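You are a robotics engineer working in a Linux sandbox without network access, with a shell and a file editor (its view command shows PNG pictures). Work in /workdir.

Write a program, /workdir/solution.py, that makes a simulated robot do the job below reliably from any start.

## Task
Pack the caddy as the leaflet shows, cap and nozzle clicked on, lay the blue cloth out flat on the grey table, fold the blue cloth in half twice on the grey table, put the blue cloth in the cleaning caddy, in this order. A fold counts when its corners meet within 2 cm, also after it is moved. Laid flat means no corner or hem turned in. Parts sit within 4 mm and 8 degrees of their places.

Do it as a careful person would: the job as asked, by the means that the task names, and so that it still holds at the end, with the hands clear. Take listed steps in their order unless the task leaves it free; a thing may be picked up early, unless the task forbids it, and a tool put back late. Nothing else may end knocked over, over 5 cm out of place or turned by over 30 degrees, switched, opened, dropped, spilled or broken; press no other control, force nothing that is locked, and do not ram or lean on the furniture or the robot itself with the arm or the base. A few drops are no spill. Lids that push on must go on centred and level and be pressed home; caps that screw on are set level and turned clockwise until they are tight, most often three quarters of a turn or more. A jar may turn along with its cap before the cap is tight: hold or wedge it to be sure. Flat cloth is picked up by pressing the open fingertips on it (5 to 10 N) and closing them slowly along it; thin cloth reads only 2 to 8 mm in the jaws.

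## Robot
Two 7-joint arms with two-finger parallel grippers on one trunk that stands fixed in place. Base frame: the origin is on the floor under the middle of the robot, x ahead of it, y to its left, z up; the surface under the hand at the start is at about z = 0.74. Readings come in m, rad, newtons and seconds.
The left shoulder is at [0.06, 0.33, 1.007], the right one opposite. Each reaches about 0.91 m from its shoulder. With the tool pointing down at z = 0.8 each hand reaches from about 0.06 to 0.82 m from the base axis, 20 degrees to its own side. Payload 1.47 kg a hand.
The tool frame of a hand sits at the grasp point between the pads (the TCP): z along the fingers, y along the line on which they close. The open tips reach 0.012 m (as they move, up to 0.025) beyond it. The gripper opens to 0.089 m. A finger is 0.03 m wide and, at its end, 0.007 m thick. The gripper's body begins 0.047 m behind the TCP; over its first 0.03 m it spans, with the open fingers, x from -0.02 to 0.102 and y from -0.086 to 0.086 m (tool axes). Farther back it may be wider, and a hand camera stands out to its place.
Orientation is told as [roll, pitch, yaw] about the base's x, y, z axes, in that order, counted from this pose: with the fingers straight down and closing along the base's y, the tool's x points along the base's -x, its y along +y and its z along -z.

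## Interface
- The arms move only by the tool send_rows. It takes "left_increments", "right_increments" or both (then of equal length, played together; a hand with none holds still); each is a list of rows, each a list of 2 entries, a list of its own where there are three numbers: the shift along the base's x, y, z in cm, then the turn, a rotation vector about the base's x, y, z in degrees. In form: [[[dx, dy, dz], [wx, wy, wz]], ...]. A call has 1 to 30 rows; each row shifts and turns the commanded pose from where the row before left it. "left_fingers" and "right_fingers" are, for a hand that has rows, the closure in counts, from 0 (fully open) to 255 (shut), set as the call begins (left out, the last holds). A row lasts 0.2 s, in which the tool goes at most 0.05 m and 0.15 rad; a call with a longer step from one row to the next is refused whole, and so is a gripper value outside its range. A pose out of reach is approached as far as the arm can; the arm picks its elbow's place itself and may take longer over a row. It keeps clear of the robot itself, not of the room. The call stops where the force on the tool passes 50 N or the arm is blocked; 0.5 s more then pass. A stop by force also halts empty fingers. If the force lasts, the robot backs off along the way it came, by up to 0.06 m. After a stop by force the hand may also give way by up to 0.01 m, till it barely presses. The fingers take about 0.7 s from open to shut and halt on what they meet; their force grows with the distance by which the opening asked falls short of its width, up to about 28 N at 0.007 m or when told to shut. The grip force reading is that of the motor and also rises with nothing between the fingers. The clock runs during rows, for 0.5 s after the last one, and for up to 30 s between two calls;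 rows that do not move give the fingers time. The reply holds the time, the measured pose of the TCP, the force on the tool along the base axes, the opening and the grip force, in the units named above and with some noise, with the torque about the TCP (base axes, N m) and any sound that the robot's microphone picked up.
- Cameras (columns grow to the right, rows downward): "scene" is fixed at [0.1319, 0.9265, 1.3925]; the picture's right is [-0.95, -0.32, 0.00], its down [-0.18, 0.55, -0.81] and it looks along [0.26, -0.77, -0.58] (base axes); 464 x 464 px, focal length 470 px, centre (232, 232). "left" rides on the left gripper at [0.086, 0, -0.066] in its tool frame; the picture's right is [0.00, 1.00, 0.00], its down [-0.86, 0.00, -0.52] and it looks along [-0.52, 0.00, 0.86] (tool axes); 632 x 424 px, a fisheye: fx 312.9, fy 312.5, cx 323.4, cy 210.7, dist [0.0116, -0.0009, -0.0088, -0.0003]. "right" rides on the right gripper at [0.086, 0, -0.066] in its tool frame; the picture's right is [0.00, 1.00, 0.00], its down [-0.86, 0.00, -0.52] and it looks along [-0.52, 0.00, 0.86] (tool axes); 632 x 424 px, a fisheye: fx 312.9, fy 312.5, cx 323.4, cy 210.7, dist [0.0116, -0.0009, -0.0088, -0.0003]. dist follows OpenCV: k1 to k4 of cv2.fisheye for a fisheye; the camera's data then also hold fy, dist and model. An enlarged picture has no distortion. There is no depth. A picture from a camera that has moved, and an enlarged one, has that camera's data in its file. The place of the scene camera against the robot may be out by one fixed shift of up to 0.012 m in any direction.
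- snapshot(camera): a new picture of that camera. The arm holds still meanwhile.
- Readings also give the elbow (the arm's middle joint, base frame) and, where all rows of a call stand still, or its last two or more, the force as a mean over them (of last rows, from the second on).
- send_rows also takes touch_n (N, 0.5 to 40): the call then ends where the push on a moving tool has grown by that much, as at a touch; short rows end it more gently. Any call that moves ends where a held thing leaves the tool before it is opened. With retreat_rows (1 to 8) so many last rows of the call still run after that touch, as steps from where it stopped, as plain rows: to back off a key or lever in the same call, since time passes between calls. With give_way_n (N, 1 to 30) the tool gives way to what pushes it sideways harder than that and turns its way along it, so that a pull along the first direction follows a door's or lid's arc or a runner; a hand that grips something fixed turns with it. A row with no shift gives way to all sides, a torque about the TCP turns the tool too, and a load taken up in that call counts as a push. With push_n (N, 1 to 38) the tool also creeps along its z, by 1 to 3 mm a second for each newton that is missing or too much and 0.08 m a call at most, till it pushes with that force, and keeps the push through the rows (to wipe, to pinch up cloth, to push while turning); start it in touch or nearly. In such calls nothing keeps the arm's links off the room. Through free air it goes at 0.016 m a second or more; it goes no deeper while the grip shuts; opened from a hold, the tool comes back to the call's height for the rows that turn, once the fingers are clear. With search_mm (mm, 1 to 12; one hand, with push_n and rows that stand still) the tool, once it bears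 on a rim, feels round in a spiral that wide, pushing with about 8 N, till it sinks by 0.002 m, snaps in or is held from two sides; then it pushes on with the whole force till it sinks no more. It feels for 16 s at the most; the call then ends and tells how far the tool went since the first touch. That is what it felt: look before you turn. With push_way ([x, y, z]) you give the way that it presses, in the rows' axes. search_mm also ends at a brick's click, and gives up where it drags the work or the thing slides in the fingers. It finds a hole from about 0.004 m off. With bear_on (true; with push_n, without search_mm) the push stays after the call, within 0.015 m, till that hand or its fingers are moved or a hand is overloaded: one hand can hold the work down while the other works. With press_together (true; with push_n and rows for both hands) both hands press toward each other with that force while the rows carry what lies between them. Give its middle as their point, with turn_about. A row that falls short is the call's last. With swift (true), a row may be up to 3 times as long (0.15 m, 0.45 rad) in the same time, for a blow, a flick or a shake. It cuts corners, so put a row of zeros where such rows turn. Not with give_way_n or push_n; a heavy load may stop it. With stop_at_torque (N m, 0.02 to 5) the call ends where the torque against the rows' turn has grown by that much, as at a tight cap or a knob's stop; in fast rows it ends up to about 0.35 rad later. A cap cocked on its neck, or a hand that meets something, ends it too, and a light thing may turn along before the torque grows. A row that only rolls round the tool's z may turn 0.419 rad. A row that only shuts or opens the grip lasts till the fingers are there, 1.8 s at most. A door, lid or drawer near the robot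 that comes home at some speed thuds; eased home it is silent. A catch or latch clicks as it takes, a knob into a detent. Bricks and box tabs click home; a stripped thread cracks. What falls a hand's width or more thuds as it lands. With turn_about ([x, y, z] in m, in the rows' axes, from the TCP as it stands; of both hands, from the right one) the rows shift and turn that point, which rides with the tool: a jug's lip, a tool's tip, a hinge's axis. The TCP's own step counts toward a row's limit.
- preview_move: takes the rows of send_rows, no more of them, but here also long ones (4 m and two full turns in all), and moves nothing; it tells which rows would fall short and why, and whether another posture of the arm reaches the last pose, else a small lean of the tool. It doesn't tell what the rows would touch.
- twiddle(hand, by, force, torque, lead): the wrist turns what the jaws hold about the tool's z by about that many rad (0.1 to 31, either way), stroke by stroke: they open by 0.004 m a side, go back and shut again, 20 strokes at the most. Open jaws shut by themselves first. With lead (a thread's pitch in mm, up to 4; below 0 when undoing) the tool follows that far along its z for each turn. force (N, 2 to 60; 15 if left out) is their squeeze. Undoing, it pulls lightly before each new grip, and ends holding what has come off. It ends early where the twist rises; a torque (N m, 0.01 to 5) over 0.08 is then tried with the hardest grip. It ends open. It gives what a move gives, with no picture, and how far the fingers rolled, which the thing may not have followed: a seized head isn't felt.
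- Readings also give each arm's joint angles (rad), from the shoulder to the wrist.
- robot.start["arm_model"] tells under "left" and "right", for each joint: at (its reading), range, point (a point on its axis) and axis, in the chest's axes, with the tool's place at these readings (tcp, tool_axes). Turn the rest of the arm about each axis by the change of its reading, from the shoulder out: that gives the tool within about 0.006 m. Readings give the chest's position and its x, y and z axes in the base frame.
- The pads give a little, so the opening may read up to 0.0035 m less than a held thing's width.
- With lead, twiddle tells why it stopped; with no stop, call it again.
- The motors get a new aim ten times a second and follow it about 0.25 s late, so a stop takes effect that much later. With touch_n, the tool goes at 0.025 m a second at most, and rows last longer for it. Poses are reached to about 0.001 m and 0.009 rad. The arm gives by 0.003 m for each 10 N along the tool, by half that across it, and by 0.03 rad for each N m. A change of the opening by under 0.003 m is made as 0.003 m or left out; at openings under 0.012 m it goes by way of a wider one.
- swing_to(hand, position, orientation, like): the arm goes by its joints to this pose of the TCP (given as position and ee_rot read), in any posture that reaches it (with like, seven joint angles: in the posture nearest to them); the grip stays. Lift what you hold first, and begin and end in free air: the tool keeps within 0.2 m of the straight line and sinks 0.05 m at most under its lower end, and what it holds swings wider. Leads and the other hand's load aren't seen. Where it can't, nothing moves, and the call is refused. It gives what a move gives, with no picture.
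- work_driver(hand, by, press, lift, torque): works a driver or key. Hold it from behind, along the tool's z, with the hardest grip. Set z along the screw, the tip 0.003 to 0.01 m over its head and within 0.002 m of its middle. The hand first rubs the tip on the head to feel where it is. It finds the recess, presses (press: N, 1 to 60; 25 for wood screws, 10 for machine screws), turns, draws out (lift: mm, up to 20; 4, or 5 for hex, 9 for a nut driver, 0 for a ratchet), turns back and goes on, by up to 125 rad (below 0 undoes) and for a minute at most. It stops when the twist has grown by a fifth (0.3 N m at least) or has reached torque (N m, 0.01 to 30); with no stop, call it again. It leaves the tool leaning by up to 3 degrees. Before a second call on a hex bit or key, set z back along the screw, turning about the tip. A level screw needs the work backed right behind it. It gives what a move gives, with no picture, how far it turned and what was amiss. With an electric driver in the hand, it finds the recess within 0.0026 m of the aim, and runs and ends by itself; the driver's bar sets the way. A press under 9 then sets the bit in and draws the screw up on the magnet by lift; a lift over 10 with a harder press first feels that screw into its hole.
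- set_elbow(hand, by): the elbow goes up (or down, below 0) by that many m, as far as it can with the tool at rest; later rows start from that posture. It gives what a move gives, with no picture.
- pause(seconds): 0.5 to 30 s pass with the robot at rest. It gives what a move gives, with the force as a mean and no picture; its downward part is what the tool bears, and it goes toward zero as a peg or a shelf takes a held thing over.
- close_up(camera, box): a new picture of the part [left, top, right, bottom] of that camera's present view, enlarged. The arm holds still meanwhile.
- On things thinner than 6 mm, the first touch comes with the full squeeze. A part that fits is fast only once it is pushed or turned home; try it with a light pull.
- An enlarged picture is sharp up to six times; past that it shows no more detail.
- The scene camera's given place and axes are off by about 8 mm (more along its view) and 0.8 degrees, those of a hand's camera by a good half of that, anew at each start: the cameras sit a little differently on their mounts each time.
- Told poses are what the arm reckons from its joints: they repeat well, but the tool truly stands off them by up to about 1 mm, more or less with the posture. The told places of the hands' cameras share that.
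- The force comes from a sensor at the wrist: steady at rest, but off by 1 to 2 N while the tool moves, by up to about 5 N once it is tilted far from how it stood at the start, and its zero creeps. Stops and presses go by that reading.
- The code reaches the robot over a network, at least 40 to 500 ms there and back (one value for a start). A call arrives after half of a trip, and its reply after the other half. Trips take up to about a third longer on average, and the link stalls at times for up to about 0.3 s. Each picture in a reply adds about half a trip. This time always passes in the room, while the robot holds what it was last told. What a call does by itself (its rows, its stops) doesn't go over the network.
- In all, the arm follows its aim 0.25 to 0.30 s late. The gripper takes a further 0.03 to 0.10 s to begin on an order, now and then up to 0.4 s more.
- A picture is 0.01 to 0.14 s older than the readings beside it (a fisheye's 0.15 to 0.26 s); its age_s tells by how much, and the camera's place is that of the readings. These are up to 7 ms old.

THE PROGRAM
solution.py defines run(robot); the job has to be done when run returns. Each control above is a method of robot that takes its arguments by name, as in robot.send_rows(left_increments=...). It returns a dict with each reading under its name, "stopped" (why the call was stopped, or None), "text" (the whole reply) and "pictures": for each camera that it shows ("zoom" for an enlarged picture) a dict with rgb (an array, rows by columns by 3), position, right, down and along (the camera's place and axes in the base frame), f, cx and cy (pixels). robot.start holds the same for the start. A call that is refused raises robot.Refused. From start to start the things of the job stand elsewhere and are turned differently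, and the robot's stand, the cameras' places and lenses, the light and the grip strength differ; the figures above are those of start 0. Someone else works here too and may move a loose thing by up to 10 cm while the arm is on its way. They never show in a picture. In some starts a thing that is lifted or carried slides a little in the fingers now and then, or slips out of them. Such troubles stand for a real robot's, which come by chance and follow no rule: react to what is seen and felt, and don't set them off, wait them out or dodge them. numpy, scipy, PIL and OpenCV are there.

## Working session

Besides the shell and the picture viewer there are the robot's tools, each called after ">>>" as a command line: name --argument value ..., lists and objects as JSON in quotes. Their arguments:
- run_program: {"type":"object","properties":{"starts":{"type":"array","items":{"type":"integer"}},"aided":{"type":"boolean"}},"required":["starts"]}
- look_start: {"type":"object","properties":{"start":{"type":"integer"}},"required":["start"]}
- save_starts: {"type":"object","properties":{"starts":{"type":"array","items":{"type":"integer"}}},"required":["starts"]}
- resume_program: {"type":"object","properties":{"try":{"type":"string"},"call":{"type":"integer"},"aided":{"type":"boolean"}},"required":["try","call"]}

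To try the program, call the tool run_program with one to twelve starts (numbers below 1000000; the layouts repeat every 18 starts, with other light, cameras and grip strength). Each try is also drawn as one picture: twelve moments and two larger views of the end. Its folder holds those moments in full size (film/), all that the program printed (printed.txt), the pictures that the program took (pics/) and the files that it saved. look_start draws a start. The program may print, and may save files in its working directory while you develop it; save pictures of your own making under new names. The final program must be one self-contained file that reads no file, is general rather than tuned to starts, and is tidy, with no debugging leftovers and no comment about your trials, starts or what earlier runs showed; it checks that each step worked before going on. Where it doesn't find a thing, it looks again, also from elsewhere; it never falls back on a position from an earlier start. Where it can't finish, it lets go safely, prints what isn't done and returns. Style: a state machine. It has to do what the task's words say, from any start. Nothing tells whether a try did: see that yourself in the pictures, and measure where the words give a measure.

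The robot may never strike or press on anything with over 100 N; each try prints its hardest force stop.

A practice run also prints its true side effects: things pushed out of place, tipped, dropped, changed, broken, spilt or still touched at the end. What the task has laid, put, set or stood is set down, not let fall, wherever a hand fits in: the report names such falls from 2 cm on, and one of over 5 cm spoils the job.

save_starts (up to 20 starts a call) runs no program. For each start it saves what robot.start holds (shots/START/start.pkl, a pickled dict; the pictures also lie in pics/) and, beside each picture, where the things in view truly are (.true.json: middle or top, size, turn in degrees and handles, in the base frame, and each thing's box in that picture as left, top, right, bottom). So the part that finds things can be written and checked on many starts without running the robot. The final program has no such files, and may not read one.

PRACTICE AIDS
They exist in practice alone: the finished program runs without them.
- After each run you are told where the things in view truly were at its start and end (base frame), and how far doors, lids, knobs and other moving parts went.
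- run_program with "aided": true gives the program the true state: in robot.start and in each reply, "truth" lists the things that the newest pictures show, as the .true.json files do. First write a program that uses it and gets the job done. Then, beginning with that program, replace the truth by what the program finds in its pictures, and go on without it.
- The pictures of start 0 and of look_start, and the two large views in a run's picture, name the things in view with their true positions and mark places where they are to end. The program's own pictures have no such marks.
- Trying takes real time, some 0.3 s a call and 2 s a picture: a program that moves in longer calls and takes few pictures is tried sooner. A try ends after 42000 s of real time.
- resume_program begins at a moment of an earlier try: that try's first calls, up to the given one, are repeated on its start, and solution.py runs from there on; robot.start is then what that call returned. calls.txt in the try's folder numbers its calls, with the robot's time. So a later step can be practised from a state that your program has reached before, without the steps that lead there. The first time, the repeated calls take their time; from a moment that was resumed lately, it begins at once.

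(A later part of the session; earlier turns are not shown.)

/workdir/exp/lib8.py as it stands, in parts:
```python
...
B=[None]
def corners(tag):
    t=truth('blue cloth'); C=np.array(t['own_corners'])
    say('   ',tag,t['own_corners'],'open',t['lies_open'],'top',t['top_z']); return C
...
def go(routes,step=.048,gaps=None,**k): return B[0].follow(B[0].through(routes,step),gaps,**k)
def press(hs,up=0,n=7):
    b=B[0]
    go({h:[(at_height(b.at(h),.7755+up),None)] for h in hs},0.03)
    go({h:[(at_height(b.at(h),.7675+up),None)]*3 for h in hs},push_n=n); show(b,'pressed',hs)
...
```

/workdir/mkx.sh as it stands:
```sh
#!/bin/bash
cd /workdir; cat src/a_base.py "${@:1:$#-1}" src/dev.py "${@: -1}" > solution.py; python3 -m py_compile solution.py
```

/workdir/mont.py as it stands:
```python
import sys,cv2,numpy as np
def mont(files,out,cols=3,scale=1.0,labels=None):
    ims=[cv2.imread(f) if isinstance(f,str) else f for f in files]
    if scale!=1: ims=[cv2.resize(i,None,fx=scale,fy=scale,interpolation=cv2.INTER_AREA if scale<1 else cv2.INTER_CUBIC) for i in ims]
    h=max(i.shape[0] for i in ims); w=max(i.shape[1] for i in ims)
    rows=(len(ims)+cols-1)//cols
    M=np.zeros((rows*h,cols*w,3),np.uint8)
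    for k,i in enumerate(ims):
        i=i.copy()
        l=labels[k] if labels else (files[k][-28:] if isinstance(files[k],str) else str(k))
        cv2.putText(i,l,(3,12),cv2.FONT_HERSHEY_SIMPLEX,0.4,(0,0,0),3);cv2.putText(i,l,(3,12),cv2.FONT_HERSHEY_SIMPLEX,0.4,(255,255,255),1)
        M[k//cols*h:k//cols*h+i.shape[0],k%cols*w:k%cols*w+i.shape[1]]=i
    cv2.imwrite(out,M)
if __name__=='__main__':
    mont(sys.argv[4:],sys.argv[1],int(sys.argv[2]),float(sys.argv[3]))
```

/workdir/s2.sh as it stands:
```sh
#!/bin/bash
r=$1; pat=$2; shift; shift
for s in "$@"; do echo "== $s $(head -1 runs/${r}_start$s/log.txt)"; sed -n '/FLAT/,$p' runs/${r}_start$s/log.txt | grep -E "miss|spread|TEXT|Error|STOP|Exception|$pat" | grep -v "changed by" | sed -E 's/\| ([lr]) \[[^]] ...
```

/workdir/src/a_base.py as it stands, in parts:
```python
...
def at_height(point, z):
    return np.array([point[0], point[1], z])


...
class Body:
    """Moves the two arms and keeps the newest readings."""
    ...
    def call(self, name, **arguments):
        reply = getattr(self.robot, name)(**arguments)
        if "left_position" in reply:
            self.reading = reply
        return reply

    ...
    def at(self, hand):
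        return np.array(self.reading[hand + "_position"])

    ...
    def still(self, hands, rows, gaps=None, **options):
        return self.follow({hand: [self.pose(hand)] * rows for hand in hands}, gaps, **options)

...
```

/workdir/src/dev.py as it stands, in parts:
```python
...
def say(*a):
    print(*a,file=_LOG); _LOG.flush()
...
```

>>> run_program --starts '[9,27,45,16,34,52,12,30,48,15,33,51]' --aided true

```text
start 9: the program ran to its end; ended at 101 s after 46 calls; force stops 0; side effects: none; picture: runs/013_start9/film.png
truly, at the start (base frame, m): cleaning caddy middle [0.485, -0.422, 0.755], turned 75.0 degrees; screen spray middle [0.331, 0.294, 0.811], turned 116.0 degrees; keyboard brush middle [0.457, 0.334, 0.802], turned -73.0 degrees; air blower middle [0.541, 0.243, 0.766], turned 60.0 degrees; spray cap middle [0.413, 0.25, 0.754], turned -163.0 degrees; blower nozzle middle [0.553, 0.427, 0.754], turned 178.0 degrees; blue cloth middle [0.418, 0.067, 0.762], its own corners [[0.452, 0.169, 0.741], [0.358, 0.083, 0.741], [0.358, -0.044, 0.741], [0.514, 0.126, 0.742]], 25% lying open; grey table top [0.595, -0.035, 0.74], turned 90.0 degrees; cleaning caddy top [0.52, -0.432, 0.745], turned 75.0 degrees; parts board middle [0.457, 0.334, 0.753], turned -73.0 degrees
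truly, at the end (base frame, m): cleaning caddy middle [0.485, -0.422, 0.755], turned 75.0 degrees; screen spray middle [0.331, 0.294, 0.811], turned 116.0 degrees; keyboard brush middle [0.457, 0.334, 0.802], turned -73.0 degrees; air blower middle [0.541, 0.243, 0.766], turned 60.0 degrees; spray cap middle [0.413, 0.25, 0.754], turned -163.0 degrees; blower nozzle middle [0.553, 0.427, 0.754], turned 178.0 degrees; blue cloth middle [0.533, -0.445, 0.752], its own corners [[0.581, -0.538, 0.766], [0.593, -0.554, 0.746], [0.59, -0.552, 0.764], [0.584, -0.54, 0.767]], 25% lying open; grey table top [0.595, -0.035, 0.74], turned 90.0 degrees; cleaning caddy top [0.52, -0.432, 0.745], turned 75.0 degrees; parts board middle [0.457, 0.334, 0.753], turned -73.0 degrees; teal t-shirt middle [0.813, -0.435, 0.776], its own corners (two of the hem, then the upper outer ends) [[0.734, -0.44, 0.745], [0.806, -0.432, 0.745], [0.863, -0.534, 0.745], [0.758, -0.359, 0.745]], the middle of its top edge [0.897, -0.458, 0.749], 20% lying open; returns basket middle [0.81, -0.445, 0.76], turned -90.0 degrees
truly, parts that move: cardboard file first side turns from 90 (shut) to 0 (open) degrees: -0 at the start, -0 to -0 on the way, -0 at the end; cardboard file second side turns from 90 (shut) to 0 (open) degrees: -0 at the start, -0 to -0 on the way, -0 at the end

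start 27: the program ran to its end; ended at 109 s after 45 calls; force stops 0; side effects: none; picture: runs/013_start27/film.png
truly, at the start (base frame, m): cleaning caddy middle [0.485, -0.422, 0.755], turned 75.0 degrees; screen spray middle [0.331, 0.294, 0.811], turned 116.0 degrees; keyboard brush middle [0.457, 0.334, 0.802], turned -73.0 degrees; air blower middle [0.541, 0.243, 0.766], turned 60.0 degrees; spray cap middle [0.413, 0.25, 0.754], turned -163.0 degrees; blower nozzle middle [0.553, 0.427, 0.754], turned 178.0 degrees; blue cloth middle [0.418, 0.067, 0.762], its own corners [[0.452, 0.169, 0.741], [0.358, 0.083, 0.741], [0.358, -0.044, 0.741], [0.514, 0.126, 0.742]], 25% lying open; grey table top [0.595, -0.035, 0.74], turned 90.0 degrees; cleaning caddy top [0.52, -0.432, 0.745], turned 75.0 degrees; parts board middle [0.457, 0.334, 0.753], turned -73.0 degrees
truly, at the end (base frame, m): cleaning caddy middle [0.485, -0.422, 0.755], turned 75.0 degrees; screen spray middle [0.331, 0.294, 0.811], turned 116.0 degrees; keyboard brush middle [0.457, 0.334, 0.802], turned -73.0 degrees; air blower middle [0.541, 0.243, 0.766], turned 60.0 degrees; spray cap middle [0.413, 0.25, 0.754], turned -163.0 degrees; blower nozzle middle [0.553, 0.427, 0.754], turned 178.0 degrees; blue cloth middle [0.529, -0.445, 0.756], its own corners [[0.557, -0.552, 0.774], [0.541, -0.558, 0.746], [0.561, -0.559, 0.774], [0.575, -0.531, 0.769]], 23% lying open; grey table top [0.595, -0.035, 0.74], turned 90.0 degrees; cleaning caddy top [0.52, -0.432, 0.745], turned 75.0 degrees; parts board middle [0.457, 0.334, 0.753], turned -73.0 degrees; teal t-shirt middle [0.813, -0.435, 0.776], its own corners (two of the hem, then the upper outer ends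) [[0.734, -0.44, 0.745], [0.806, -0.432, 0.745], [0.863, -0.534, 0.745], [0.758, -0.359, 0.745]], the middle of its top edge [0.897, -0.458, 0.749], 20% lying open; returns basket middle [0.81, -0.445, 0.76], turned -90.0 degrees

start 45: the program ran to its end; ended at 77 s after 33 calls; force stops 0; side effects: none; picture: runs/013_start45/film.png
truly, at the start (base frame, m): cleaning caddy middle [0.485, -0.422, 0.755], turned 75.0 degrees; screen spray middle [0.331, 0.294, 0.811], turned 116.0 degrees; keyboard brush middle [0.457, 0.334, 0.802], turned -73.0 degrees; air blower middle [0.541, 0.243, 0.766], turned 60.0 degrees; spray cap middle [0.413, 0.25, 0.754], turned -163.0 degrees; blower nozzle middle [0.553, 0.427, 0.754], turned 178.0 degrees; blue cloth middle [0.418, 0.067, 0.762], its own corners [[0.452, 0.169, 0.741], [0.358, 0.083, 0.741], [0.358, -0.044, 0.741], [0.514, 0.126, 0.742]], 25% lying open; grey table top [0.595, -0.035, 0.74], turned 90.0 degrees; cleaning caddy top [0.52, -0.432, 0.745], turned 75.0 degrees; parts board middle [0.457, 0.334, 0.753], turned -73.0 degrees
truly, at the end (base frame, m): cleaning caddy middle [0.485, -0.422, 0.755], turned 75.0 degrees; screen spray middle [0.331, 0.294, 0.811], turned 116.0 degrees; keyboard brush middle [0.457, 0.334, 0.802], turned -73.0 degrees; air blower middle [0.541, 0.243, 0.766], turned 60.0 degrees; spray cap middle [0.413, 0.25, 0.754], turned -163.0 degrees; blower nozzle middle [0.553, 0.427, 0.754], turned 178.0 degrees; blue cloth middle [0.396, -0.091, 0.746], its own corners [[0.33, -0.074, 0.747], [0.315, -0.178, 0.741], [0.31, -0.18, 0.745], [0.332, -0.172, 0.758]], 25% lying open; grey table top [0.595, -0.035, 0.74], turned 90.0 degrees;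 cleaning caddy top [0.52, -0.432, 0.745], turned 75.0 degrees; parts board middle [0.457, 0.334, 0.753], turned -73.0 degrees

start 16: the program ran to its end; ended at 104 s after 45 calls; force stops 0; side effects: none; picture: runs/013_start16/film.png
truly, at the start (base frame, m): cleaning caddy middle [0.446, -0.447, 0.755], turned 39.0 degrees; screen spray middle [0.449, 0.298, 0.811], turned -95.0 degrees; keyboard brush middle [0.387, 0.304, 0.802], turned -95.0 degrees; air blower middle [0.244, 0.428, 0.766], turned -8.0 degrees; spray cap middle [0.255, 0.278, 0.773], turned 152.0 degrees; blower nozzle middle [0.344, 0.345, 0.764], turned 89.0 degrees; blue cloth middle [0.454, -0.088, 0.761], its own corners [[0.472, 0.016, 0.741], [0.422, -0.083, 0.741], [0.406, -0.22, 0.741], [0.557, -0.029, 0.742]], 27% lying open; grey table top [0.595, -0.085, 0.74], turned 90.0 degrees; cleaning caddy top [0.469, -0.476, 0.745], turned 39.0 degrees; parts board middle [0.387, 0.304, 0.753], turned -95.0 degrees; teal t-shirt middle [0.813, -0.486, 0.776], its own corners (two of the hem, then the upper outer ends) [[0.734, -0.49, 0.745], [0.806, -0.482, 0.745], [0.862, -0.584, 0.745], [0.758, -0.409, 0.745]], the middle of its top edge [0.897, -0.509, 0.749], 20% lying open
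truly, at the end (base frame, m): cleaning caddy middle [0.446, -0.447, 0.755], turned 39.0 degrees; screen spray middle [0.449, 0.298, 0.811], turned -95.0 degrees; keyboard brush middle [0.387, 0.304, 0.802], turned -95.0 degrees; air blower middle [0.244, 0.428, 0.766], turned -8.0 degrees; spray cap middle [0.255, 0.278, 0.773], turned 152.0 degrees; blower nozzle middle [0.344, 0.345, 0.764], turned 89.0 degrees; blue cloth middle [0.469, -0.497, 0.754], its own corners [[0.447, -0.599, 0.758], [0.457, -0.61, 0.746], [0.467, -0.608, 0.749], [0.453, -0.601, 0.759]], 24% lying open; grey table top [0.595, -0.085, 0.74], turned 90.0 degrees; cleaning caddy top [0.469, -0.476, 0.745], turned 39.0 degrees; parts board middle [0.387, 0.304, 0.753], turned -95.0 degrees; teal t-shirt middle [0.813, -0.486, 0.776], its own corners (two of the hem, then the upper outer ends) [[0.734, -0.49, 0.745], [0.806, -0.482, 0.745], [0.862, -0.584, 0.745], [0.758, -0.409, 0.745]], the middle of its top edge [0.897, -0.509, 0.749], 20% lying open; returns basket middle [0.81, -0.495, 0.76], turned -90.0 degrees
truly, parts that move: cardboard file low outer wall turns from 90 (shut) to 0 (open) degrees: 0 at the start, 0 to 0 on the way, 0 at the end

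start 34: the program ran to its end; ended at 120 s after 47 calls; force stops 0; side effects: none; picture: runs/013_start34/film.png
truly, at the start (base frame, m): cleaning caddy middle [0.447, -0.447, 0.755], turned 39.0 degrees; screen spray middle [0.449, 0.298, 0.811], turned -95.0 degrees; keyboard brush middle [0.387, 0.304, 0.802], turned -95.0 degrees; air blower middle [0.243, 0.428, 0.766], turned -8.0 degrees; spray cap middle [0.255, 0.278, 0.773], turned 152.0 degrees; blower nozzle middle [0.344, 0.345, 0.764], turned 89.0 degrees; blue cloth middle [0.454, -0.088, 0.761], its own corners [[0.472, 0.016, 0.741], [0.422, -0.083, 0.741], [0.406, -0.22, 0.741], [0.557, -0.029, 0.742]], 27% lying open; grey table top [0.595, -0.085, 0.74], turned 90.0 degrees; cleaning caddy top [0.469, -0.475, 0.745], turned 39.0 degrees; parts board middle [0.387, 0.304, 0.753], turned -95.0 degrees
truly, at the end (base frame, m): cleaning caddy middle [0.447, -0.447, 0.755], turned 39.0 degrees; screen spray middle [0.449, 0.298, 0.811], turned -95.0 degrees; keyboard brush middle [0.387, 0.304, 0.802], turned -95.0 degrees; air blower middle [0.243, 0.428, 0.766], turned -8.0 degrees; spray cap middle [0.255, 0.278, 0.773], turned 152.0 degrees; blower nozzle middle [0.344, 0.345, 0.764], turned 89.0 degrees; blue cloth middle [0.477, -0.494, 0.757], its own corners [[0.441, -0.584, 0.777], [0.463, -0.609, 0.746], [0.461, -0.611, 0.746], [0.468, -0.597, 0.77]], 24% lying open; grey table top [0.595, -0.085, 0.74], turned 90.0 degrees; cleaning caddy top [0.469, -0.475, 0.745], turned 39.0 degrees; parts board middle [0.387, 0.304, 0.753], turned -95.0 degrees; teal t-shirt middle [0.813, -0.485, 0.776], its own corners (two of the hem, then the upper outer ends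) [[0.734, -0.49, 0.745], [0.806, -0.482, 0.745], [0.863, -0.584, 0.745], [0.758, -0.409, 0.745]], the middle of its top edge [0.897, -0.508, 0.749], 20% lying open; returns basket middle [0.81, -0.495, 0.76], turned -90.0 degrees

start 52: the program ran to its end; ended at 105 s after 46 calls; force stops 0; side effects: none; picture: runs/013_start52/film.png
truly, at the start (base frame, m): cleaning caddy middle [0.447, -0.447, 0.755], turned 39.0 degrees; screen spray middle [0.449, 0.298, 0.811], turned -95.0 degrees; keyboard brush middle [0.387, 0.304, 0.802], turned -95.0 degrees; air blower middle [0.243, 0.428, 0.766], turned -8.0 degrees; spray cap middle [0.255, 0.278, 0.773], turned 152.0 degrees; blower nozzle middle [0.344, 0.345, 0.764], turned 89.0 degrees; blue cloth middle [0.454, -0.088, 0.761], its own corners [[0.472, 0.016, 0.741], [0.422, -0.083, 0.741], [0.406, -0.22, 0.741], [0.557, -0.029, 0.742]], 27% lying open; grey table top [0.595, -0.085, 0.74], turned 90.0 degrees; cleaning caddy top [0.469, -0.475, 0.745], turned 39.0 degrees; parts board middle [0.387, 0.304, 0.753], turned -95.0 degrees
truly, at the end (base frame, m): cleaning caddy middle [0.447, -0.447, 0.755], turned 39.0 degrees; screen spray middle [0.449, 0.298, 0.811], turned -95.0 degrees; keyboard brush middle [0.387, 0.304, 0.802], turned -95.0 degrees; air blower middle [0.243, 0.428, 0.766], turned -8.0 degrees; spray cap middle [0.255, 0.278, 0.773], turned 152.0 degrees; blower nozzle middle [0.344, 0.345, 0.764], turned 89.0 degrees; blue cloth middle [0.463, -0.494, 0.755], its own corners [[0.428, -0.59, 0.775], [0.437, -0.594, 0.746], [0.422, -0.593, 0.769], [0.429, -0.601, 0.764]], 23% lying open; grey table top [0.595, -0.085, 0.74], turned 90.0 degrees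; cleaning caddy top [0.469, -0.475, 0.745], turned 39.0 degrees; parts board middle [0.387, 0.304, 0.753], turned -95.0 degrees; teal t-shirt middle [0.813, -0.485, 0.776], its own corners (two of the hem, then the upper outer ends) [[0.734, -0.49, 0.745], [0.806, -0.482, 0.745], [0.863, -0.584, 0.745], [0.758, -0.409, 0.745]], the middle of its top edge [0.897, -0.508, 0.749], 20% lying open; returns basket middle [0.81, -0.495, 0.76], turned -90.0 degrees
truly, parts that move: cardboard file second side low ear turns from 90 (shut) to 0 (open) degrees: 0 at the start, 0 to 0 on the way, 0 at the end; cardboard file first side low ear turns from 90 (shut) to 0 (open) degrees: 0 at the start, 0 to 0 on the way, 0 at the end; cardboard file low outer wall turns from 90 (shut) to 0 (open) degrees: 0 at the start, 0 to 0 on the way, 0 at the end

start 12: the program ran to its end; ended at 77 s after 28 calls; force stops 0; side effects: none; picture: runs/013_start12/film.png
truly, at the start (base frame, m): cleaning caddy middle [0.446, -0.427, 0.755], turned 46.0 degrees; screen spray middle [0.567, 0.428, 0.759], turned 169.0 degrees; keyboard brush middle [0.512, 0.303, 0.802], turned -100.0 degrees; air blower middle [0.731, 0.195, 0.766], turned 20.0 degrees; spray cap middle [0.648, 0.318, 0.773], turned -69.0 degrees; blower nozzle middle [0.424, 0.266, 0.746], turned -140.0 degrees; blue cloth middle [0.493, -0.031, 0.763], its own corners [[0.51, 0.071, 0.741], [0.452, -0.034, 0.741], [0.469, -0.177, 0.741], [0.566, 0.043, 0.747]], 26% lying open; grey table top [0.595, -0.085, 0.74], turned 90.0 degrees; cleaning caddy top [0.472, -0.452, 0.745], turned 46.0 degrees; parts board middle [0.512, 0.303, 0.753], turned -100.0 degrees
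truly, at the end (base frame, m): cleaning caddy middle [0.446, -0.427, 0.755], turned 46.0 degrees; screen spray middle [0.567, 0.428, 0.759], turned 169.0 degrees; keyboard brush middle [0.512, 0.303, 0.802], turned -100.0 degrees; air blower middle [0.731, 0.195, 0.766], turned 20.0 degrees; spray cap middle [0.648, 0.318, 0.773], turned -69.0 degrees; blower nozzle middle [0.424, 0.266, 0.746], turned -140.0 degrees; blue cloth middle [0.433, -0.033, 0.75], its own corners [[0.317, 0.05, 0.741], [0.374, -0.004, 0.752], [0.465, 0.085, 0.741], [0.408, 0.055, 0.741]], 33% lying open; grey table top [0.595, -0.085, 0.74], turned 90.0 degrees; cleaning caddy top [0.472, -0.452, 0.745], turned 46.0 degrees; parts board middle [0.512, 0.303, 0.753], turned -100.0 degrees; caddy leaflet middle [0.843, -0.08, 0.873], turned -97.0 degrees

start 30: the program ran to its end; ended at 88 s after 28 calls; force stops 0; side effects: none; picture: runs/013_start30/film.png
truly, at the start (base frame, m): cleaning caddy middle [0.446, -0.427, 0.755], turned 46.0 degrees; screen spray middle [0.567, 0.428, 0.759], turned 169.0 degrees; keyboard brush middle [0.512, 0.303, 0.802], turned -100.0 degrees; air blower middle [0.731, 0.195, 0.766], turned 20.0 degrees; spray cap middle [0.648, 0.318, 0.773], turned -69.0 degrees; blower nozzle middle [0.424, 0.266, 0.746], turned -140.0 degrees; blue cloth middle [0.493, -0.031, 0.763], its own corners [[0.51, 0.071, 0.741], [0.452, -0.034, 0.741], [0.469, -0.177, 0.741], [0.566, 0.043, 0.747]], 26% lying open; grey table top [0.595, -0.085, 0.74], turned 90.0 degrees; cleaning caddy top [0.472, -0.452, 0.745], turned 46.0 degrees; teal t-shirt middle [0.813, -0.485, 0.776], its own corners (two of the hem, then the upper outer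 ends) [[0.734, -0.49, 0.745], [0.806, -0.482, 0.745], [0.863, -0.584, 0.745], [0.758, -0.409, 0.745]], the middle of its top edge [0.897, -0.508, 0.749], 20% lying open; caddy leaflet middle [0.843, -0.08, 0.873], turned -97.0 degrees; returns basket middle [0.81, -0.495, 0.76], turned -90.0 degrees; parts board middle [0.512, 0.303, 0.753], turned -100.0 degrees
truly, at the end (base frame, m): cleaning caddy middle [0.446, -0.427, 0.755], turned 46.0 degrees; screen spray middle [0.567, 0.428, 0.759], turned 169.0 degrees; keyboard brush middle [0.512, 0.303, 0.802], turned -100.0 degrees; air blower middle [0.731, 0.195, 0.766], turned 20.0 degrees; spray cap middle [0.648, 0.318, 0.773], turned -69.0 degrees; blower nozzle middle [0.424, 0.266, 0.746], turned -140.0 degrees; blue cloth middle [0.438, -0.02, 0.748], its own corners [[0.351, 0.06, 0.741], [0.317, 0.021, 0.746], [0.466, 0.006, 0.741], [0.493, 0.112, 0.741]], 32% lying open; grey table top [0.595, -0.085, 0.74], turned 90.0 degrees; cleaning caddy top [0.472, -0.452, 0.745], turned 46.0 degrees; parts board middle [0.512, 0.303, 0.753], turned -100.0 degrees; caddy leaflet middle [0.843, -0.08, 0.873], turned -97.0 degrees

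start 48: the program ran to its end; ended at 84 s after 28 calls; force stops 0; side effects: none; picture: runs/013_start48/film.png
truly, at the start (base frame, m): cleaning caddy middle [0.446, -0.427, 0.755], turned 46.0 degrees; screen spray middle [0.567, 0.428, 0.759], turned 169.0 degrees; keyboard brush middle [0.512, 0.303, 0.802], turned -100.0 degrees; air blower middle [0.731, 0.195, 0.766], turned 20.0 degrees; spray cap middle [0.648, 0.318, 0.773], turned -69.0 degrees; blower nozzle middle [0.424, 0.266, 0.746], turned -140.0 degrees; blue cloth middle [0.493, -0.031, 0.763], its own corners [[0.51, 0.071, 0.741], [0.452, -0.034, 0.741], [0.469, -0.177, 0.741], [0.566, 0.043, 0.747]], 26% lying open; grey table top [0.595, -0.085, 0.74], turned 90.0 degrees; cleaning caddy top [0.472, -0.452, 0.745], turned 46.0 degrees; parts board middle [0.512, 0.303, 0.753], turned -100.0 degrees
truly, at the end (base frame, m): cleaning caddy middle [0.446, -0.427, 0.755], turned 46.0 degrees; screen spray middle [0.567, 0.428, 0.759], turned 169.0 degrees; keyboard brush middle [0.512, 0.303, 0.802], turned -100.0 degrees; air blower middle [0.731, 0.195, 0.766], turned 20.0 degrees; spray cap middle [0.648, 0.318, 0.773], turned -69.0 degrees; blower nozzle middle [0.424, 0.266, 0.746], turned -140.0 degrees; blue cloth middle [0.411, -0.049, 0.746], its own corners [[0.335, 0.069, 0.741], [0.331, -0.024, 0.741], [0.34, 0.026, 0.741], [0.322, 0.048, 0.741]], 29% lying open; grey table top [0.595, -0.085, 0.74], turned 90.0 degrees; cleaning caddy top [0.472, -0.452, 0.745], turned 46.0 degrees; parts board middle [0.512, 0.303, 0.753], turned -100.0 degrees; caddy leaflet middle [0.843, -0.08, 0.873], turned -97.0 degrees

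start 15: the program ran to its end; ended at 107 s after 40 calls; force stops 0; side effects: none; picture: runs/013_start15/film.png
truly, at the start (base frame, m): cleaning caddy middle [0.44, -0.427, 0.755], turned -82.0 degrees; screen spray middle [0.369, 0.281, 0.811], turned -76.0 degrees; keyboard brush middle [0.488, 0.251, 0.802], turned -96.0 degrees; air blower middle [0.643, 0.229, 0.805], turned 50.0 degrees; spray cap middle [0.438, 0.325, 0.754], turned 174.0 degrees; blower nozzle middle [0.42, 0.223, 0.764], turned -133.0 degrees; blue cloth middle [0.462, 0.008, 0.76], its own corners [[0.506, 0.095, 0.741], [0.416, 0.042, 0.741], [0.382, -0.106, 0.741], [0.585, 0.013, 0.744]], 27% lying open; grey table top [0.595, -0.085, 0.74], turned 90.0 degrees; cleaning caddy top [0.404, -0.432, 0.745], turned -82.0 degrees; parts board middle [0.488, 0.251, 0.753], turned -96.0 degrees
truly, at the end (base frame, m): cleaning caddy middle [0.44, -0.427, 0.755], turned -82.0 degrees; screen spray middle [0.369, 0.281, 0.811], turned -76.0 degrees; keyboard brush middle [0.488, 0.251, 0.802], turned -96.0 degrees; air blower middle [0.643, 0.229, 0.805], turned 50.0 degrees; spray cap middle [0.438, 0.325, 0.754], turned 174.0 degrees; blower nozzle middle [0.42, 0.223, 0.764], turned -133.0 degrees; blue cloth middle [0.408, -0.446, 0.759], its own corners [[0.33, -0.539, 0.764], [0.35, -0.535, 0.76], [0.346, -0.528, 0.766], [0.337, -0.526, 0.747]], 24% lying open; grey table top [0.595, -0.085, 0.74], turned 90.0 degrees; cleaning caddy top [0.404, -0.432, 0.745], turned -82.0 degrees; parts board middle [0.488, 0.251, 0.753], turned -96.0 degrees
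truly, parts that move: cardboard file first side turns from 90 (shut) to 0 (open) degrees: -0 at the start, -0 to -0 on the way, -0 at the end; cardboard file second side turns from 90 (shut) to 0 (open) degrees: -0 at the start, -0 to -0 on the way, -0 at the end; cardboard file first side low ear turns from 90 (shut) to 0 (open) degrees: 0 at the start, 0 to 0 on the way, 0 at the end

start 33: the program ran to its end; ended at 90 s after 28 calls; force stops 0; side effects: none; picture: runs/013_start33/film.png
truly, at the start (base frame, m): cleaning caddy middle [0.44, -0.427, 0.755], turned -82.0 degrees; screen spray middle [0.369, 0.281, 0.811], turned -76.0 degrees; keyboard brush middle [0.488, 0.251, 0.802], turned -96.0 degrees; air blower middle [0.643, 0.229, 0.805], turned 50.0 degrees; spray cap middle [0.438, 0.325, 0.754], turned 174.0 degrees; blower nozzle middle [0.42, 0.223, 0.764], turned -133.0 degrees; blue cloth middle [0.462, 0.008, 0.76], its own corners [[0.506, 0.095, 0.741], [0.416, 0.042, 0.741], [0.382, -0.106, 0.741], [0.585, 0.013, 0.744]], 27% lying open; grey table top [0.595, -0.085, 0.74], turned 90.0 degrees; cleaning caddy top [0.404, -0.432, 0.745], turned -82.0 degrees; parts board middle [0.488, 0.251, 0.753], turned -96.0 degrees
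truly, at the end (base frame, m): cleaning caddy middle [0.44, -0.427, 0.755], turned -82.0 degrees; screen spray middle [0.369, 0.281, 0.811], turned -76.0 degrees; keyboard brush middle [0.488, 0.251, 0.802], turned -96.0 degrees; air blower middle [0.643, 0.229, 0.805], turned 50.0 degrees; spray cap middle [0.438, 0.325, 0.754], turned 174.0 degrees; blower nozzle middle [0.42, 0.223, 0.764], turned -133.0 degrees; blue cloth middle [0.381, -0.062, 0.748], its own corners [[0.398, 0.063, 0.741], [0.415, 0.04, 0.741], [0.468, 0.01, 0.741], [0.468, 0.024, 0.742]], 28% lying open; grey table top [0.595, -0.085, 0.74], turned 90.0 degrees; cleaning caddy top [0.404, -0.432, 0.745], turned -82.0 degrees; parts board middle [0.488, 0.251, 0.753], turned -96.0 degrees

start 51: the program ran to its end; ended at 67 s after 28 calls; force stops 0; side effects: none; picture: runs/013_start51/film.png
truly, at the start (base frame, m): cleaning caddy middle [0.44, -0.427, 0.755], turned -82.0 degrees; screen spray middle [0.369, 0.281, 0.811], turned -76.0 degrees; keyboard brush middle [0.488, 0.251, 0.802], turned -96.0 degrees; air blower middle [0.643, 0.229, 0.805], turned 50.0 degrees; spray cap middle [0.438, 0.325, 0.754], turned 174.0 degrees; blower nozzle middle [0.42, 0.223, 0.764], turned -133.0 degrees; blue cloth middle [0.462, 0.008, 0.76], its own corners [[0.506, 0.095, 0.741], [0.416, 0.042, 0.741], [0.382, -0.106, 0.741], [0.585, 0.013, 0.744]], 27% lying open; grey table top [0.595, -0.085, 0.74], turned 90.0 degrees; cleaning caddy top [0.404, -0.432, 0.745], turned -82.0 degrees; parts board middle [0.488, 0.251, 0.753], turned -96.0 degrees
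truly, at the end (base frame, m): cleaning caddy middle [0.44, -0.427, 0.755], turned -82.0 degrees; screen spray middle [0.369, 0.281, 0.811], turned -76.0 degrees; keyboard brush middle [0.488, 0.251, 0.802], turned -96.0 degrees; air blower middle [0.643, 0.229, 0.805], turned 50.0 degrees; spray cap middle [0.438, 0.325, 0.754], turned 174.0 degrees; blower nozzle middle [0.42, 0.223, 0.764], turned -133.0 degrees; blue cloth middle [0.351, -0.049, 0.747], its own corners [[0.27, 0.09, 0.741], [0.3, -0.021, 0.741], [0.476, 0.009, 0.741], [0.476, 0.013, 0.742]], 34% lying open; grey table top [0.595, -0.085, 0.74], turned 90.0 degrees; cleaning caddy top [0.404, -0.432, 0.745], turned -82.0 degrees; parts board middle [0.488, 0.251, 0.753], turned -96.0 degrees
truly, parts that move: cardboard file first side turns from 90 (shut) to 0 (open) degrees: -0 at the start, -0 to -0 on the way, -0 at the end; cardboard file second side turns from 90 (shut) to 0 (open) degrees: -0 at the start, -0 to -0 on the way, -0 at the end
```

```bash
cd /workdir && ./s2.sh 013 "shut|FOLD|held|hang|END" 9 27 45 16 34 52 12 30 48 15 33 51
```

```text
== 9 layout 9 ('C', 0.005, 0.02, 1, (0.045, 3, 3))
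#14 t=36.2 shut l gap .0025 gf 28 r gap .0025 gf 28
 held [[.287 .153 .741|.316 -.19 .741|.351 -.192 .745|.34 .158 .745]] open .5 top .762
 FOLD1 [[.239 .149 .741|.275 -.189 .741|.278 -.193 .756|.262 .153 .76]] open .5 top .76
miss1 [23. 4. 19.| 3. -4. 15.]
#27 t=58.8 shut l gap .0122 gf 27 r gap .0043 gf 28
 #29 send_rows TEXT left hand : row 6 (row 6: joint 1 at its end ; short by .007 m and .0 rad)
 held [[.269 -.145 .749|.267 -.196 .741|.264 -.201 .75|.278 -.144 .755]] open .26 top .777
 #30 send_rows TEXT left hand : row 1 (row 1: joint 1 at its end ; short by .016 m and .0 rad)
 FOLD2 [[.272 -.185 .757|.268 -.196 .741|.265 -.201 .748|.278 -.195 .758]] open .26 top .76
spread2 17 left-right [8.5 8.5] centre [ .0712 .0873 -.007 ]
#39 t=86.0 shut r gap .0043 gf 28
 END [[.581 -.538 .766|.593 -.554 .746|.59 -.552 .764|.584 -.54 .767]] open .25 top .775
spread3 20 centre [ .013 -.013 .007]
== 27 layout 9 ('C', 0.005, 0.04, 1, (0.05, 4, 3))
#14 t=39.9 shut l gap .0023 gf 28 r gap .0023 gf 28
 held [[.286 .158 .741|.314 -.184 .741|.348 -.187 .745|.341 .162 .746]] open .51 top .763
 FOLD1 [[.254 .158 .741|.281 -.183 .741|.28 -.186 .757|.271 .16 .754]] open .51 top .76
miss1 [17. 2. 13.|-1. -3. 16.]
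#27 t=66.9 shut l gap .0032 gf 27 r gap .0032 gf 28
 held [[.275 -.128 .751|.272 -.173 .741|.262 -.175 .743|.283 -.127 .755]] open .26 top .781
 #30 send_rows TEXT left hand : row 1 (row 1: joint 1 at its end ; short by .003 m and .0 rad)
 FOLD2 [[.27 -.162 .756|.27 -.173 .741|.26 -.174 .743|.278 -.17 .76]] open .26 top .766
spread2 18 left-right [9. 7.5] centre [ .0845 .0717 -.006 ]
#38 t=92.3 shut r gap .0056 gf 18
 END [[.557 -.552 .774|.541 -.558 .746|.561 -.559 .774|.575 -.531 .769]] open .23 top .785
spread3 43 centre [ .009 -.013 .011]
== 45 layout 9 ('C', 0.008, 0.025, 1, (0.045, 0, 3))
#14 t=39.3 shut l gap .0025 gf 28 r gap .0025 gf 28
 held [[.288 .155 .741|.315 -.187 .741|.349 -.187 .748|.342 .159 .749]] open .5 top .766
 FOLD1 [[.288 .155 .741|.315 -.187 .741|.312 -.189 .747|.307 .158 .754]] open .5 top .758
miss1 [19. 3. 13.|-3. -2. 6.]
#27 t=64.7 shut l gap .0045 gf 28 r gap .0025 gf 28
 #29 send_rows TEXT left hand : row 3 (row 3: joint 1 at its end ; short by .005 m and .0 rad)
 held [[.338 -.061 .747|.315 -.178 .741|.31 -.18 .744|.327 -.12 .768]] open .25 top .797
 #30 send_rows TEXT left hand : row 1 (row 1: joint 1 at its end ; short by .016 m and .0 rad)
 FOLD2 [[.33 -.074 .747|.315 -.178 .741|.31 -.18 .745|.332 -.172 .758]] open .25 top .773
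spread2 108 left-right [18.5 56. ] centre [ .0742 .06 -.0018]
== 16 layout 16 ('C', 0.008, 0.045, 3, (0.05, 3, 1))
#16 t=40.1 shut l gap .0043 gf 3 r gap .0036 gf 9
 held [[.293 .172 .741|.298 -.17 .741|.342 -.175 .749|.341 .167 .75]] open .49 top .767
 FOLD1 [[.295 .174 .741|.277 -.161 .741|.284 -.174 .76|.305 .164 .757]] open .49 top .76
miss1 [ 10. -10. 16.| 7. -13. 19.]
#27 t=66.4 shut l gap .0029 gf 7 r gap .0056 gf 28
 held [[.29 -.106 .751|.283 -.155 .741|.283 -.163 .758|.307 -.108 .772]] open .26 top .775
 #30 send_rows TEXT left hand : row 1 (row 1: joint 1 at its end ; short by .006 m and .0 rad)
 FOLD2 [[.292 -.133 .766|.283 -.155 .741|.283 -.163 .758|.291 -.148 .755]] open .26 top .766
spread2 31 left-right [ 8.5 18.5] centre [ .0818 .0738 -.01 ]
#38 t=88.2 shut r gap .0053 gf 28
 END [[.447 -.599 .758|.457 -.61 .746|.467 -.608 .749|.453 -.601 .759]] open .24 top .787
spread3 22 centre [ . -.021 .009]
== 34 layout 16 ('C', 0.003, 0.03, 3, (0.045, 6, 3))
#16 t=46.0 shut l gap .0032 gf 5 r gap .0029 gf 4
 held [[.271 .169 .741|.302 -.175 .741|.336 -.173 .743|.326 .171 .744]] open .51 top .759
 FOLD1 [[.239 .17 .741|.25 -.174 .741|.25 -.171 .756|.268 .17 .758]] open .52 top .759
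miss1 [29. . 17.| . 3. 15.]
#29 t=78.8 shut l gap .0065 gf 3 r gap .0068 gf 3
 held [[.246 -.134 .748|.252 -.184 .741|.251 -.181 .754|.266 -.131 .748]] open .27 top .766
 #32 send_rows TEXT left hand : row 1 (row 1: joint 1 at its end ; short by .004 m and .0 rad)
 FOLD2 [[.25 -.143 .746|.256 -.185 .741|.252 -.184 .743|.263 -.156 .761]] open .27 top .778
spread2 42 left-right [ 2.5 35. ] centre [ .0768 .081 -.0018]
#40 t=103.9 shut r gap .0047 gf 29
 END [[.441 -.584 .777|.463 -.609 .746|.461 -.611 .746|.468 -.597 .77]] open .24 top .786
spread3 34 centre [ .008 -.019 .012]
== 52 layout 16 ('C', 0.011, 0.02, 1, (0.055, 3, 4))
#14 t=33.0 shut l gap .0024 gf 28 r gap .0024 gf 28
 held [[.293 .175 .741|.316 -.168 .741|.349 -.171 .75|.349 .174 .753]] open .5 top .77
 FOLD1 [[.254 .176 .741|.277 -.166 .741|.279 -.169 .756|.273 .172 .753]] open .5 top .758
miss1 [19. -4. 12.| 2. -3. 15.]
#28 t=64.4 shut l gap .0069 gf 7 r gap .0043 gf 28
 held [[.286 -.11 .759|.27 -.162 .741|.264 -.163 .747|.293 -.109 .764]] open .25 top .784
 #31 send_rows TEXT left hand : row 2 (row 2: joint 1 at its end ; short by .006 m and .0 rad)
 FOLD2 [[.277 -.158 .758|.264 -.159 .741|.257 -.16 .744|.281 -.17 .754]] open .26 top .766
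spread2 26 left-right [18.5 -4.5] centre [ .0902 .0658 -.0033]
#39 t=89.9 shut r gap .0060 gf 8
 END [[.428 -.59 .775|.437 -.594 .746|.422 -.593 .769|.429 -.601 .764]] open .23 top .779
spread3 15 centre [-.006 -.019 .01 ]
== 12 layout 12 ('M', 0.06, 1, 0.0)
#14 t=41.0 shut l gap .0041 gf 6 r gap .0031 gf 3
 hang [[.228 .185 .775|.228 -.165 .758|.234 -.186 .754|.263 .132 .746]] open .13 top .928
 FOLD1 [[.333 .181 .741|.331 -.167 .741|.337 -.19 .741|.331 .158 .741]] open .51 top .758
miss1 [ -2. -23. .| 6. -23. .]
#22 t=62.9 shut l gap .0043 gf 28 r gap .0125 gf 26
#23 t=66.5 hang l gap .0043 gf 28 r gap .0120 gf 26
 hang [[.325 .144 .758|.364 .125 .78|.452 .096 .741|.398 .109 .741]] open .1 top .937
 held [[.335 .078 .741|.375 -.004 .753|.471 .081 .741|.414 .058 .742]] open .3 top .794
 FOLD2 [[.317 .05 .741|.374 -.004 .752|.465 .085 .741|.408 .055 .741]] open .33 top .777
spread2 152 left-right [-57. 12.] centre [ .042 -.0795 .0062]
== 30 layout 12 ('M', 0.07, 1, 0)
#14 t=46.4 shut l gap .0029 gf 12 r gap .0029 gf 7
 hang [[.227 .162 .752|.238 -.187 .755|.242 -.2 .751|.247 .149 .753]] open .09 top .927
 FOLD1 [[.325 .161 .743|.327 -.187 .742|.332 -.199 .745|.33 .153 .741]] open .51 top .757
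miss1 [ 5. -8. -2.| 5. -12. 3.]
#22 t=69.7 shut l gap .0108 gf 28 r gap .0137 gf 27
#23 t=74.2 hang l gap .0104 gf 28 r gap .0131 gf 27
 hang [[.343 .146 .756|.325 .131 .777|.455 .056 .742|.442 .189 .741]] open .13 top .938
 held [[.351 .06 .741|.317 .021 .745|.466 .006 .741|.493 .112 .741]] open .28 top .794
 FOLD2 [[.351 .06 .741|.317 .021 .746|.466 .006 .741|.493 .112 .741]] open .32 top .787
spread2 198 left-right [30.5 72.5] centre [ .0313 -.0698 .0057]
== 48 layout 12 ('M', 0.08, 1, 0)
#14 t=40.4 shut l gap .0019 gf 28 r gap .0029 gf 5
 hang [[.231 .184 .77|.226 -.162 .76|.231 -.183 .754|.263 .148 .752]] open .1 top .927
 FOLD1 [[.348 .184 .741|.332 -.163 .741|.337 -.186 .741|.36 .141 .741]] open .5 top .768
miss1 [ 12. -43. .| 5. -23. .]
#22 t=67.4 shut l gap .0125 gf 25 r gap .0048 gf 8
#23 t=71.5 hang l gap .0036 gf 28 r gap .0043 gf 8
 hang [[.333 .144 .762|.34 .127 .8|.337 .124 .778|.335 .124 .785]] open .07 top .952
 held [[.334 .069 .741|.331 -.025 .741|.34 .026 .741|.322 .048 .741]] open .25 top .806
 FOLD2 [[.335 .069 .741|.331 -.024 .741|.34 .026 .741|.322 .048 .741]] open .29 top .779
spread2 93 left-right [-7. 57.5] centre [ .079 -.0788 .005 ]
== 15 layout 15 ('M', 0.06, -1, 0)
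#14 t=39.5 shut l gap .0026 gf 28 r gap .0032 gf 4
 hang [[.55 .144 .749|.547 -.204 .752|.565 -.219 .751|.56 .126 .753]] open .09 top .927
 FOLD1 [[.471 .146 .741|.472 -.204 .741|.483 -.218 .741|.478 .129 .741]] open .5 top .758
miss1 [ 7. -17. .| 11. -14. .]
#22 t=59.4 shut l gap .0038 gf 28 r gap .0077 gf 27
#23 t=63.4 hang l gap .0038 gf 28 r gap .0048 gf 19
 hang [[.479 .105 .751|.467 .1 .755|.483 .096 .759|.488 .107 .785]] open .07 top .934
 held [[.474 .035 .741|.459 .027 .741|.482 .005 .742|.488 .006 .741]] open .23 top .79
 FOLD2 [[.474 .036 .741|.459 .027 .741|.482 .005 .742|.488 .006 .741]] open .28 top .768
spread2 36 left-right [10.5 5. ] centre [-.0777 -.0835 .0037]
#33 t=88.6 shut r gap .0064 gf 10
 END [[.33 -.539 .764|.35 -.535 .76|.346 -.528 .766|.337 -.526 .747]] open .24 top .786
spread3 20 centre [ .004 -.014 .014]
== 33 layout 15 ('M', 0.07, -1, 0)
#14 t=48.1 shut l gap .0032 gf 5 r gap .0032 gf 5
 hang [[.544 .14 .749|.556 -.206 .753|.579 -.222 .752|.558 .129 .751]] open .09 top .928
 FOLD1 [[.474 .145 .741|.474 -.206 .741|.485 -.218 .741|.476 .132 .744]] open .51 top .755
miss1 [ 2. -13. 3.| 11. -12. .]
#22 t=72.1 shut l gap .0135 gf 28 r gap .0045 gf 10
#23 t=76.8 hang l gap .0132 gf 28 r gap .0045 gf 9
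 hang [[.406 .149 .741|.414 .108 .748|.453 .086 .755|.46 .117 .774]] open .09 top .946
 held [[.398 .063 .741|.415 .04 .741|.468 .01 .741|.468 .024 .742]] open .24 top .798
 FOLD2 [[.398 .063 .741|.415 .04 .741|.468 .01 .741|.468 .024 .742]] open .28 top .768
spread2 88 left-right [-8.5 18.5] centre [-.0562 -.0963 .0068]
== 51 layout 15 ('M', 0.07, -1, 0.01)
#14 t=32.6 shut l gap .0024 gf 28 r gap .0024 gf 27
 hang [[.55 .145 .75|.553 -.204 .752|.57 -.217 .751|.558 .127 .755]] open .08 top .927
 FOLD1 [[.47 .145 .741|.469 -.205 .741|.48 -.217 .741|.479 .129 .741]] open .5 top .758
miss1 [ 9. -16. .| 11. -12. .]
#22 t=51.2 shut l gap .0136 gf 28 r gap .0120 gf 26
#23 t=55.6 hang l gap .0132 gf 27 r gap .0116 gf 24
 hang [[.337 .131 .741|.314 .034 .741|.471 .099 .757|.47 .105 .779]] open .12 top .942
 held [[.269 .089 .741|.3 -.021 .741|.476 .009 .741|.477 .013 .742]] open .32 top .794
 FOLD2 [[.27 .09 .741|.3 -.021 .741|.476 .009 .741|.476 .013 .742]] open .34 top .781
spread2 221 left-right [-15. 57.5] centre [-.0295 -.0717 .0058]
```

```bash
cd /workdir && python3 mont.py v/m.png 4 0.6 runs/013_start9/pics/*zoom*.png runs/013_start45/pics/*zoom*.png runs/013_start45/pics/000_scene.png runs/013_start52/pics/*zoom*.png  runs/013_start16/pics/*zoom*.png
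```

```text
(no output)
```

View /workdir/v/m.png

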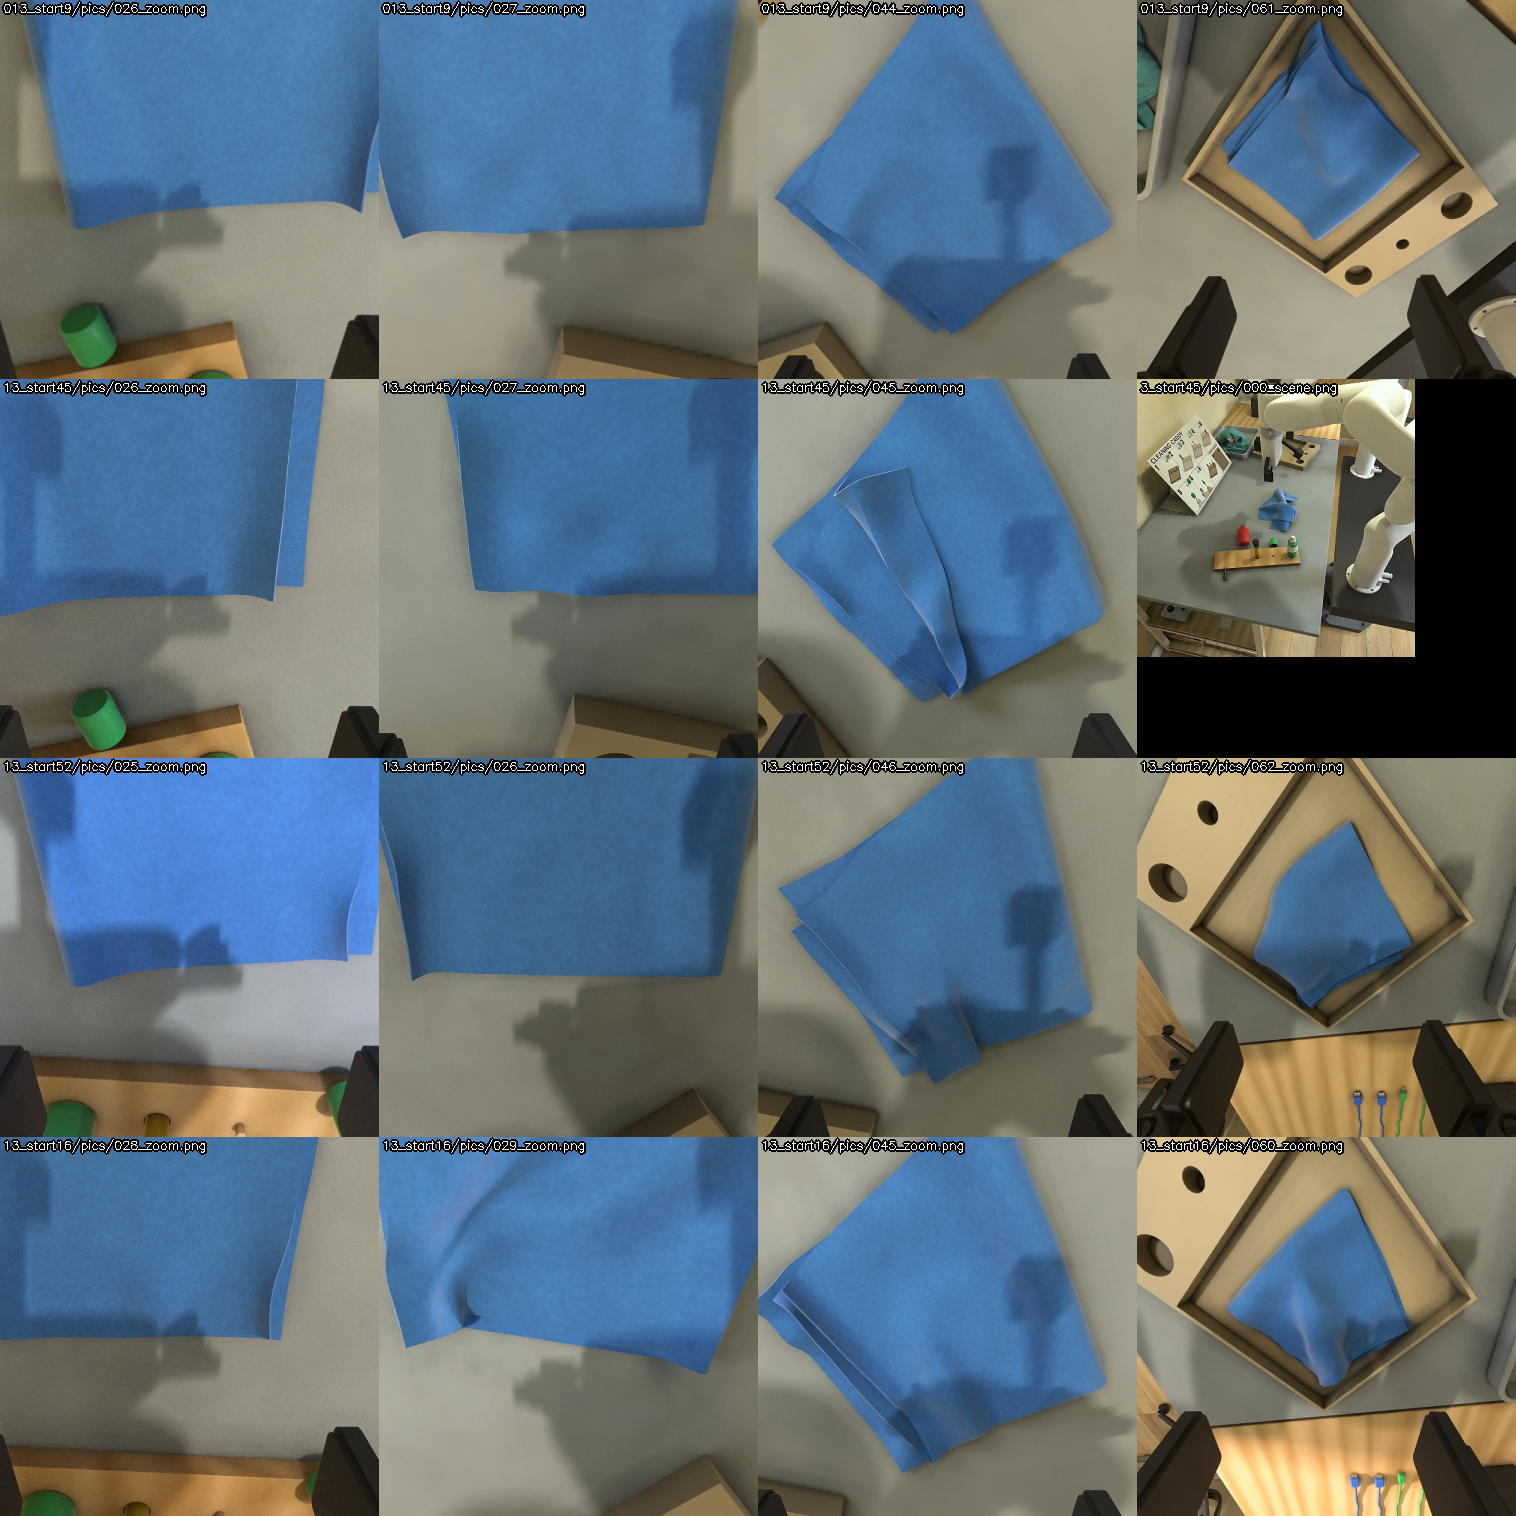

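```bash
cd /workdir
sed -n 14,26p runs/013_start45/calls.txt | cut -c1-150; grep -n -E "FOLD1|down" runs/013_start45/log.txt | cut -c1-120
cat > exp/r1.py <<'EOF'
def resume_body(robot,run):
    st=robot.start
    if 'arm_model' not in st: say('no model',list(st)); 
    return Body(robot)
def experiment(robot):
    say(list(robot.start)); b=B[0]=resume_body(robot,0); _LAST[0]=robot.start
    C=corners('start')
    b.call('pause',seconds=10); C=corners('after 10 s')
    h='left'; go({h:[(at_height(C[3]+[.008,-.008,0],.80),None)]},gaps={h:0}); press([h],.002); b.still([h],5,push_n=7); corners('pressed')
    go({h:[(b.at(h)+[0,0,.04],None)]}); corners('1 s')
    go({h:[(at_height(b.at(h),.80),None)]}); press([h],.002); b.still([h],25,push_n=20); corners('pressed')
    go({h:[(b.at(h)+[0,0,.04],None)]}); corners('5 s 20 N')
EOF
./mkx.sh exp/lib8.py exp/r1.py
```

```text
14 39.3 s send_rows
15 42.6 s send_rows
16 44.4 s send_rows
17 46.5 s send_rows
18 48.6 s send_rows
19 48.8 s close_up
20 49.0 s close_up
21 53.4 s send_rows
22 57.9 s send_rows
23 59.0 s send_rows
24 60.3 s send_rows
25 61.2 s send_rows
26 62.7 s send_rows
15:#16 t=44.4 real=361 down | l [0.3422, 0.1415, 0.7741] F[0.4, -0.5, 0.0] gap 0.0025 gf 28 | r [0.3484, -0.172, 0.774] 
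17:    FOLD1 [[0.288, 0.155, 0.741], [0.315, -0.187, 0.741], [0.312, -0.189, 0.747], [0.307, 0.158, 0.754]] open 0.5 top
27:#29 t=69.4 real=513 down | l [0.4613, -0.112, 0.7946] F[0.0, -0.1, -0.2] gap 0.0045 gf 28 | r [0.3394, -0.1202, 0.791
```

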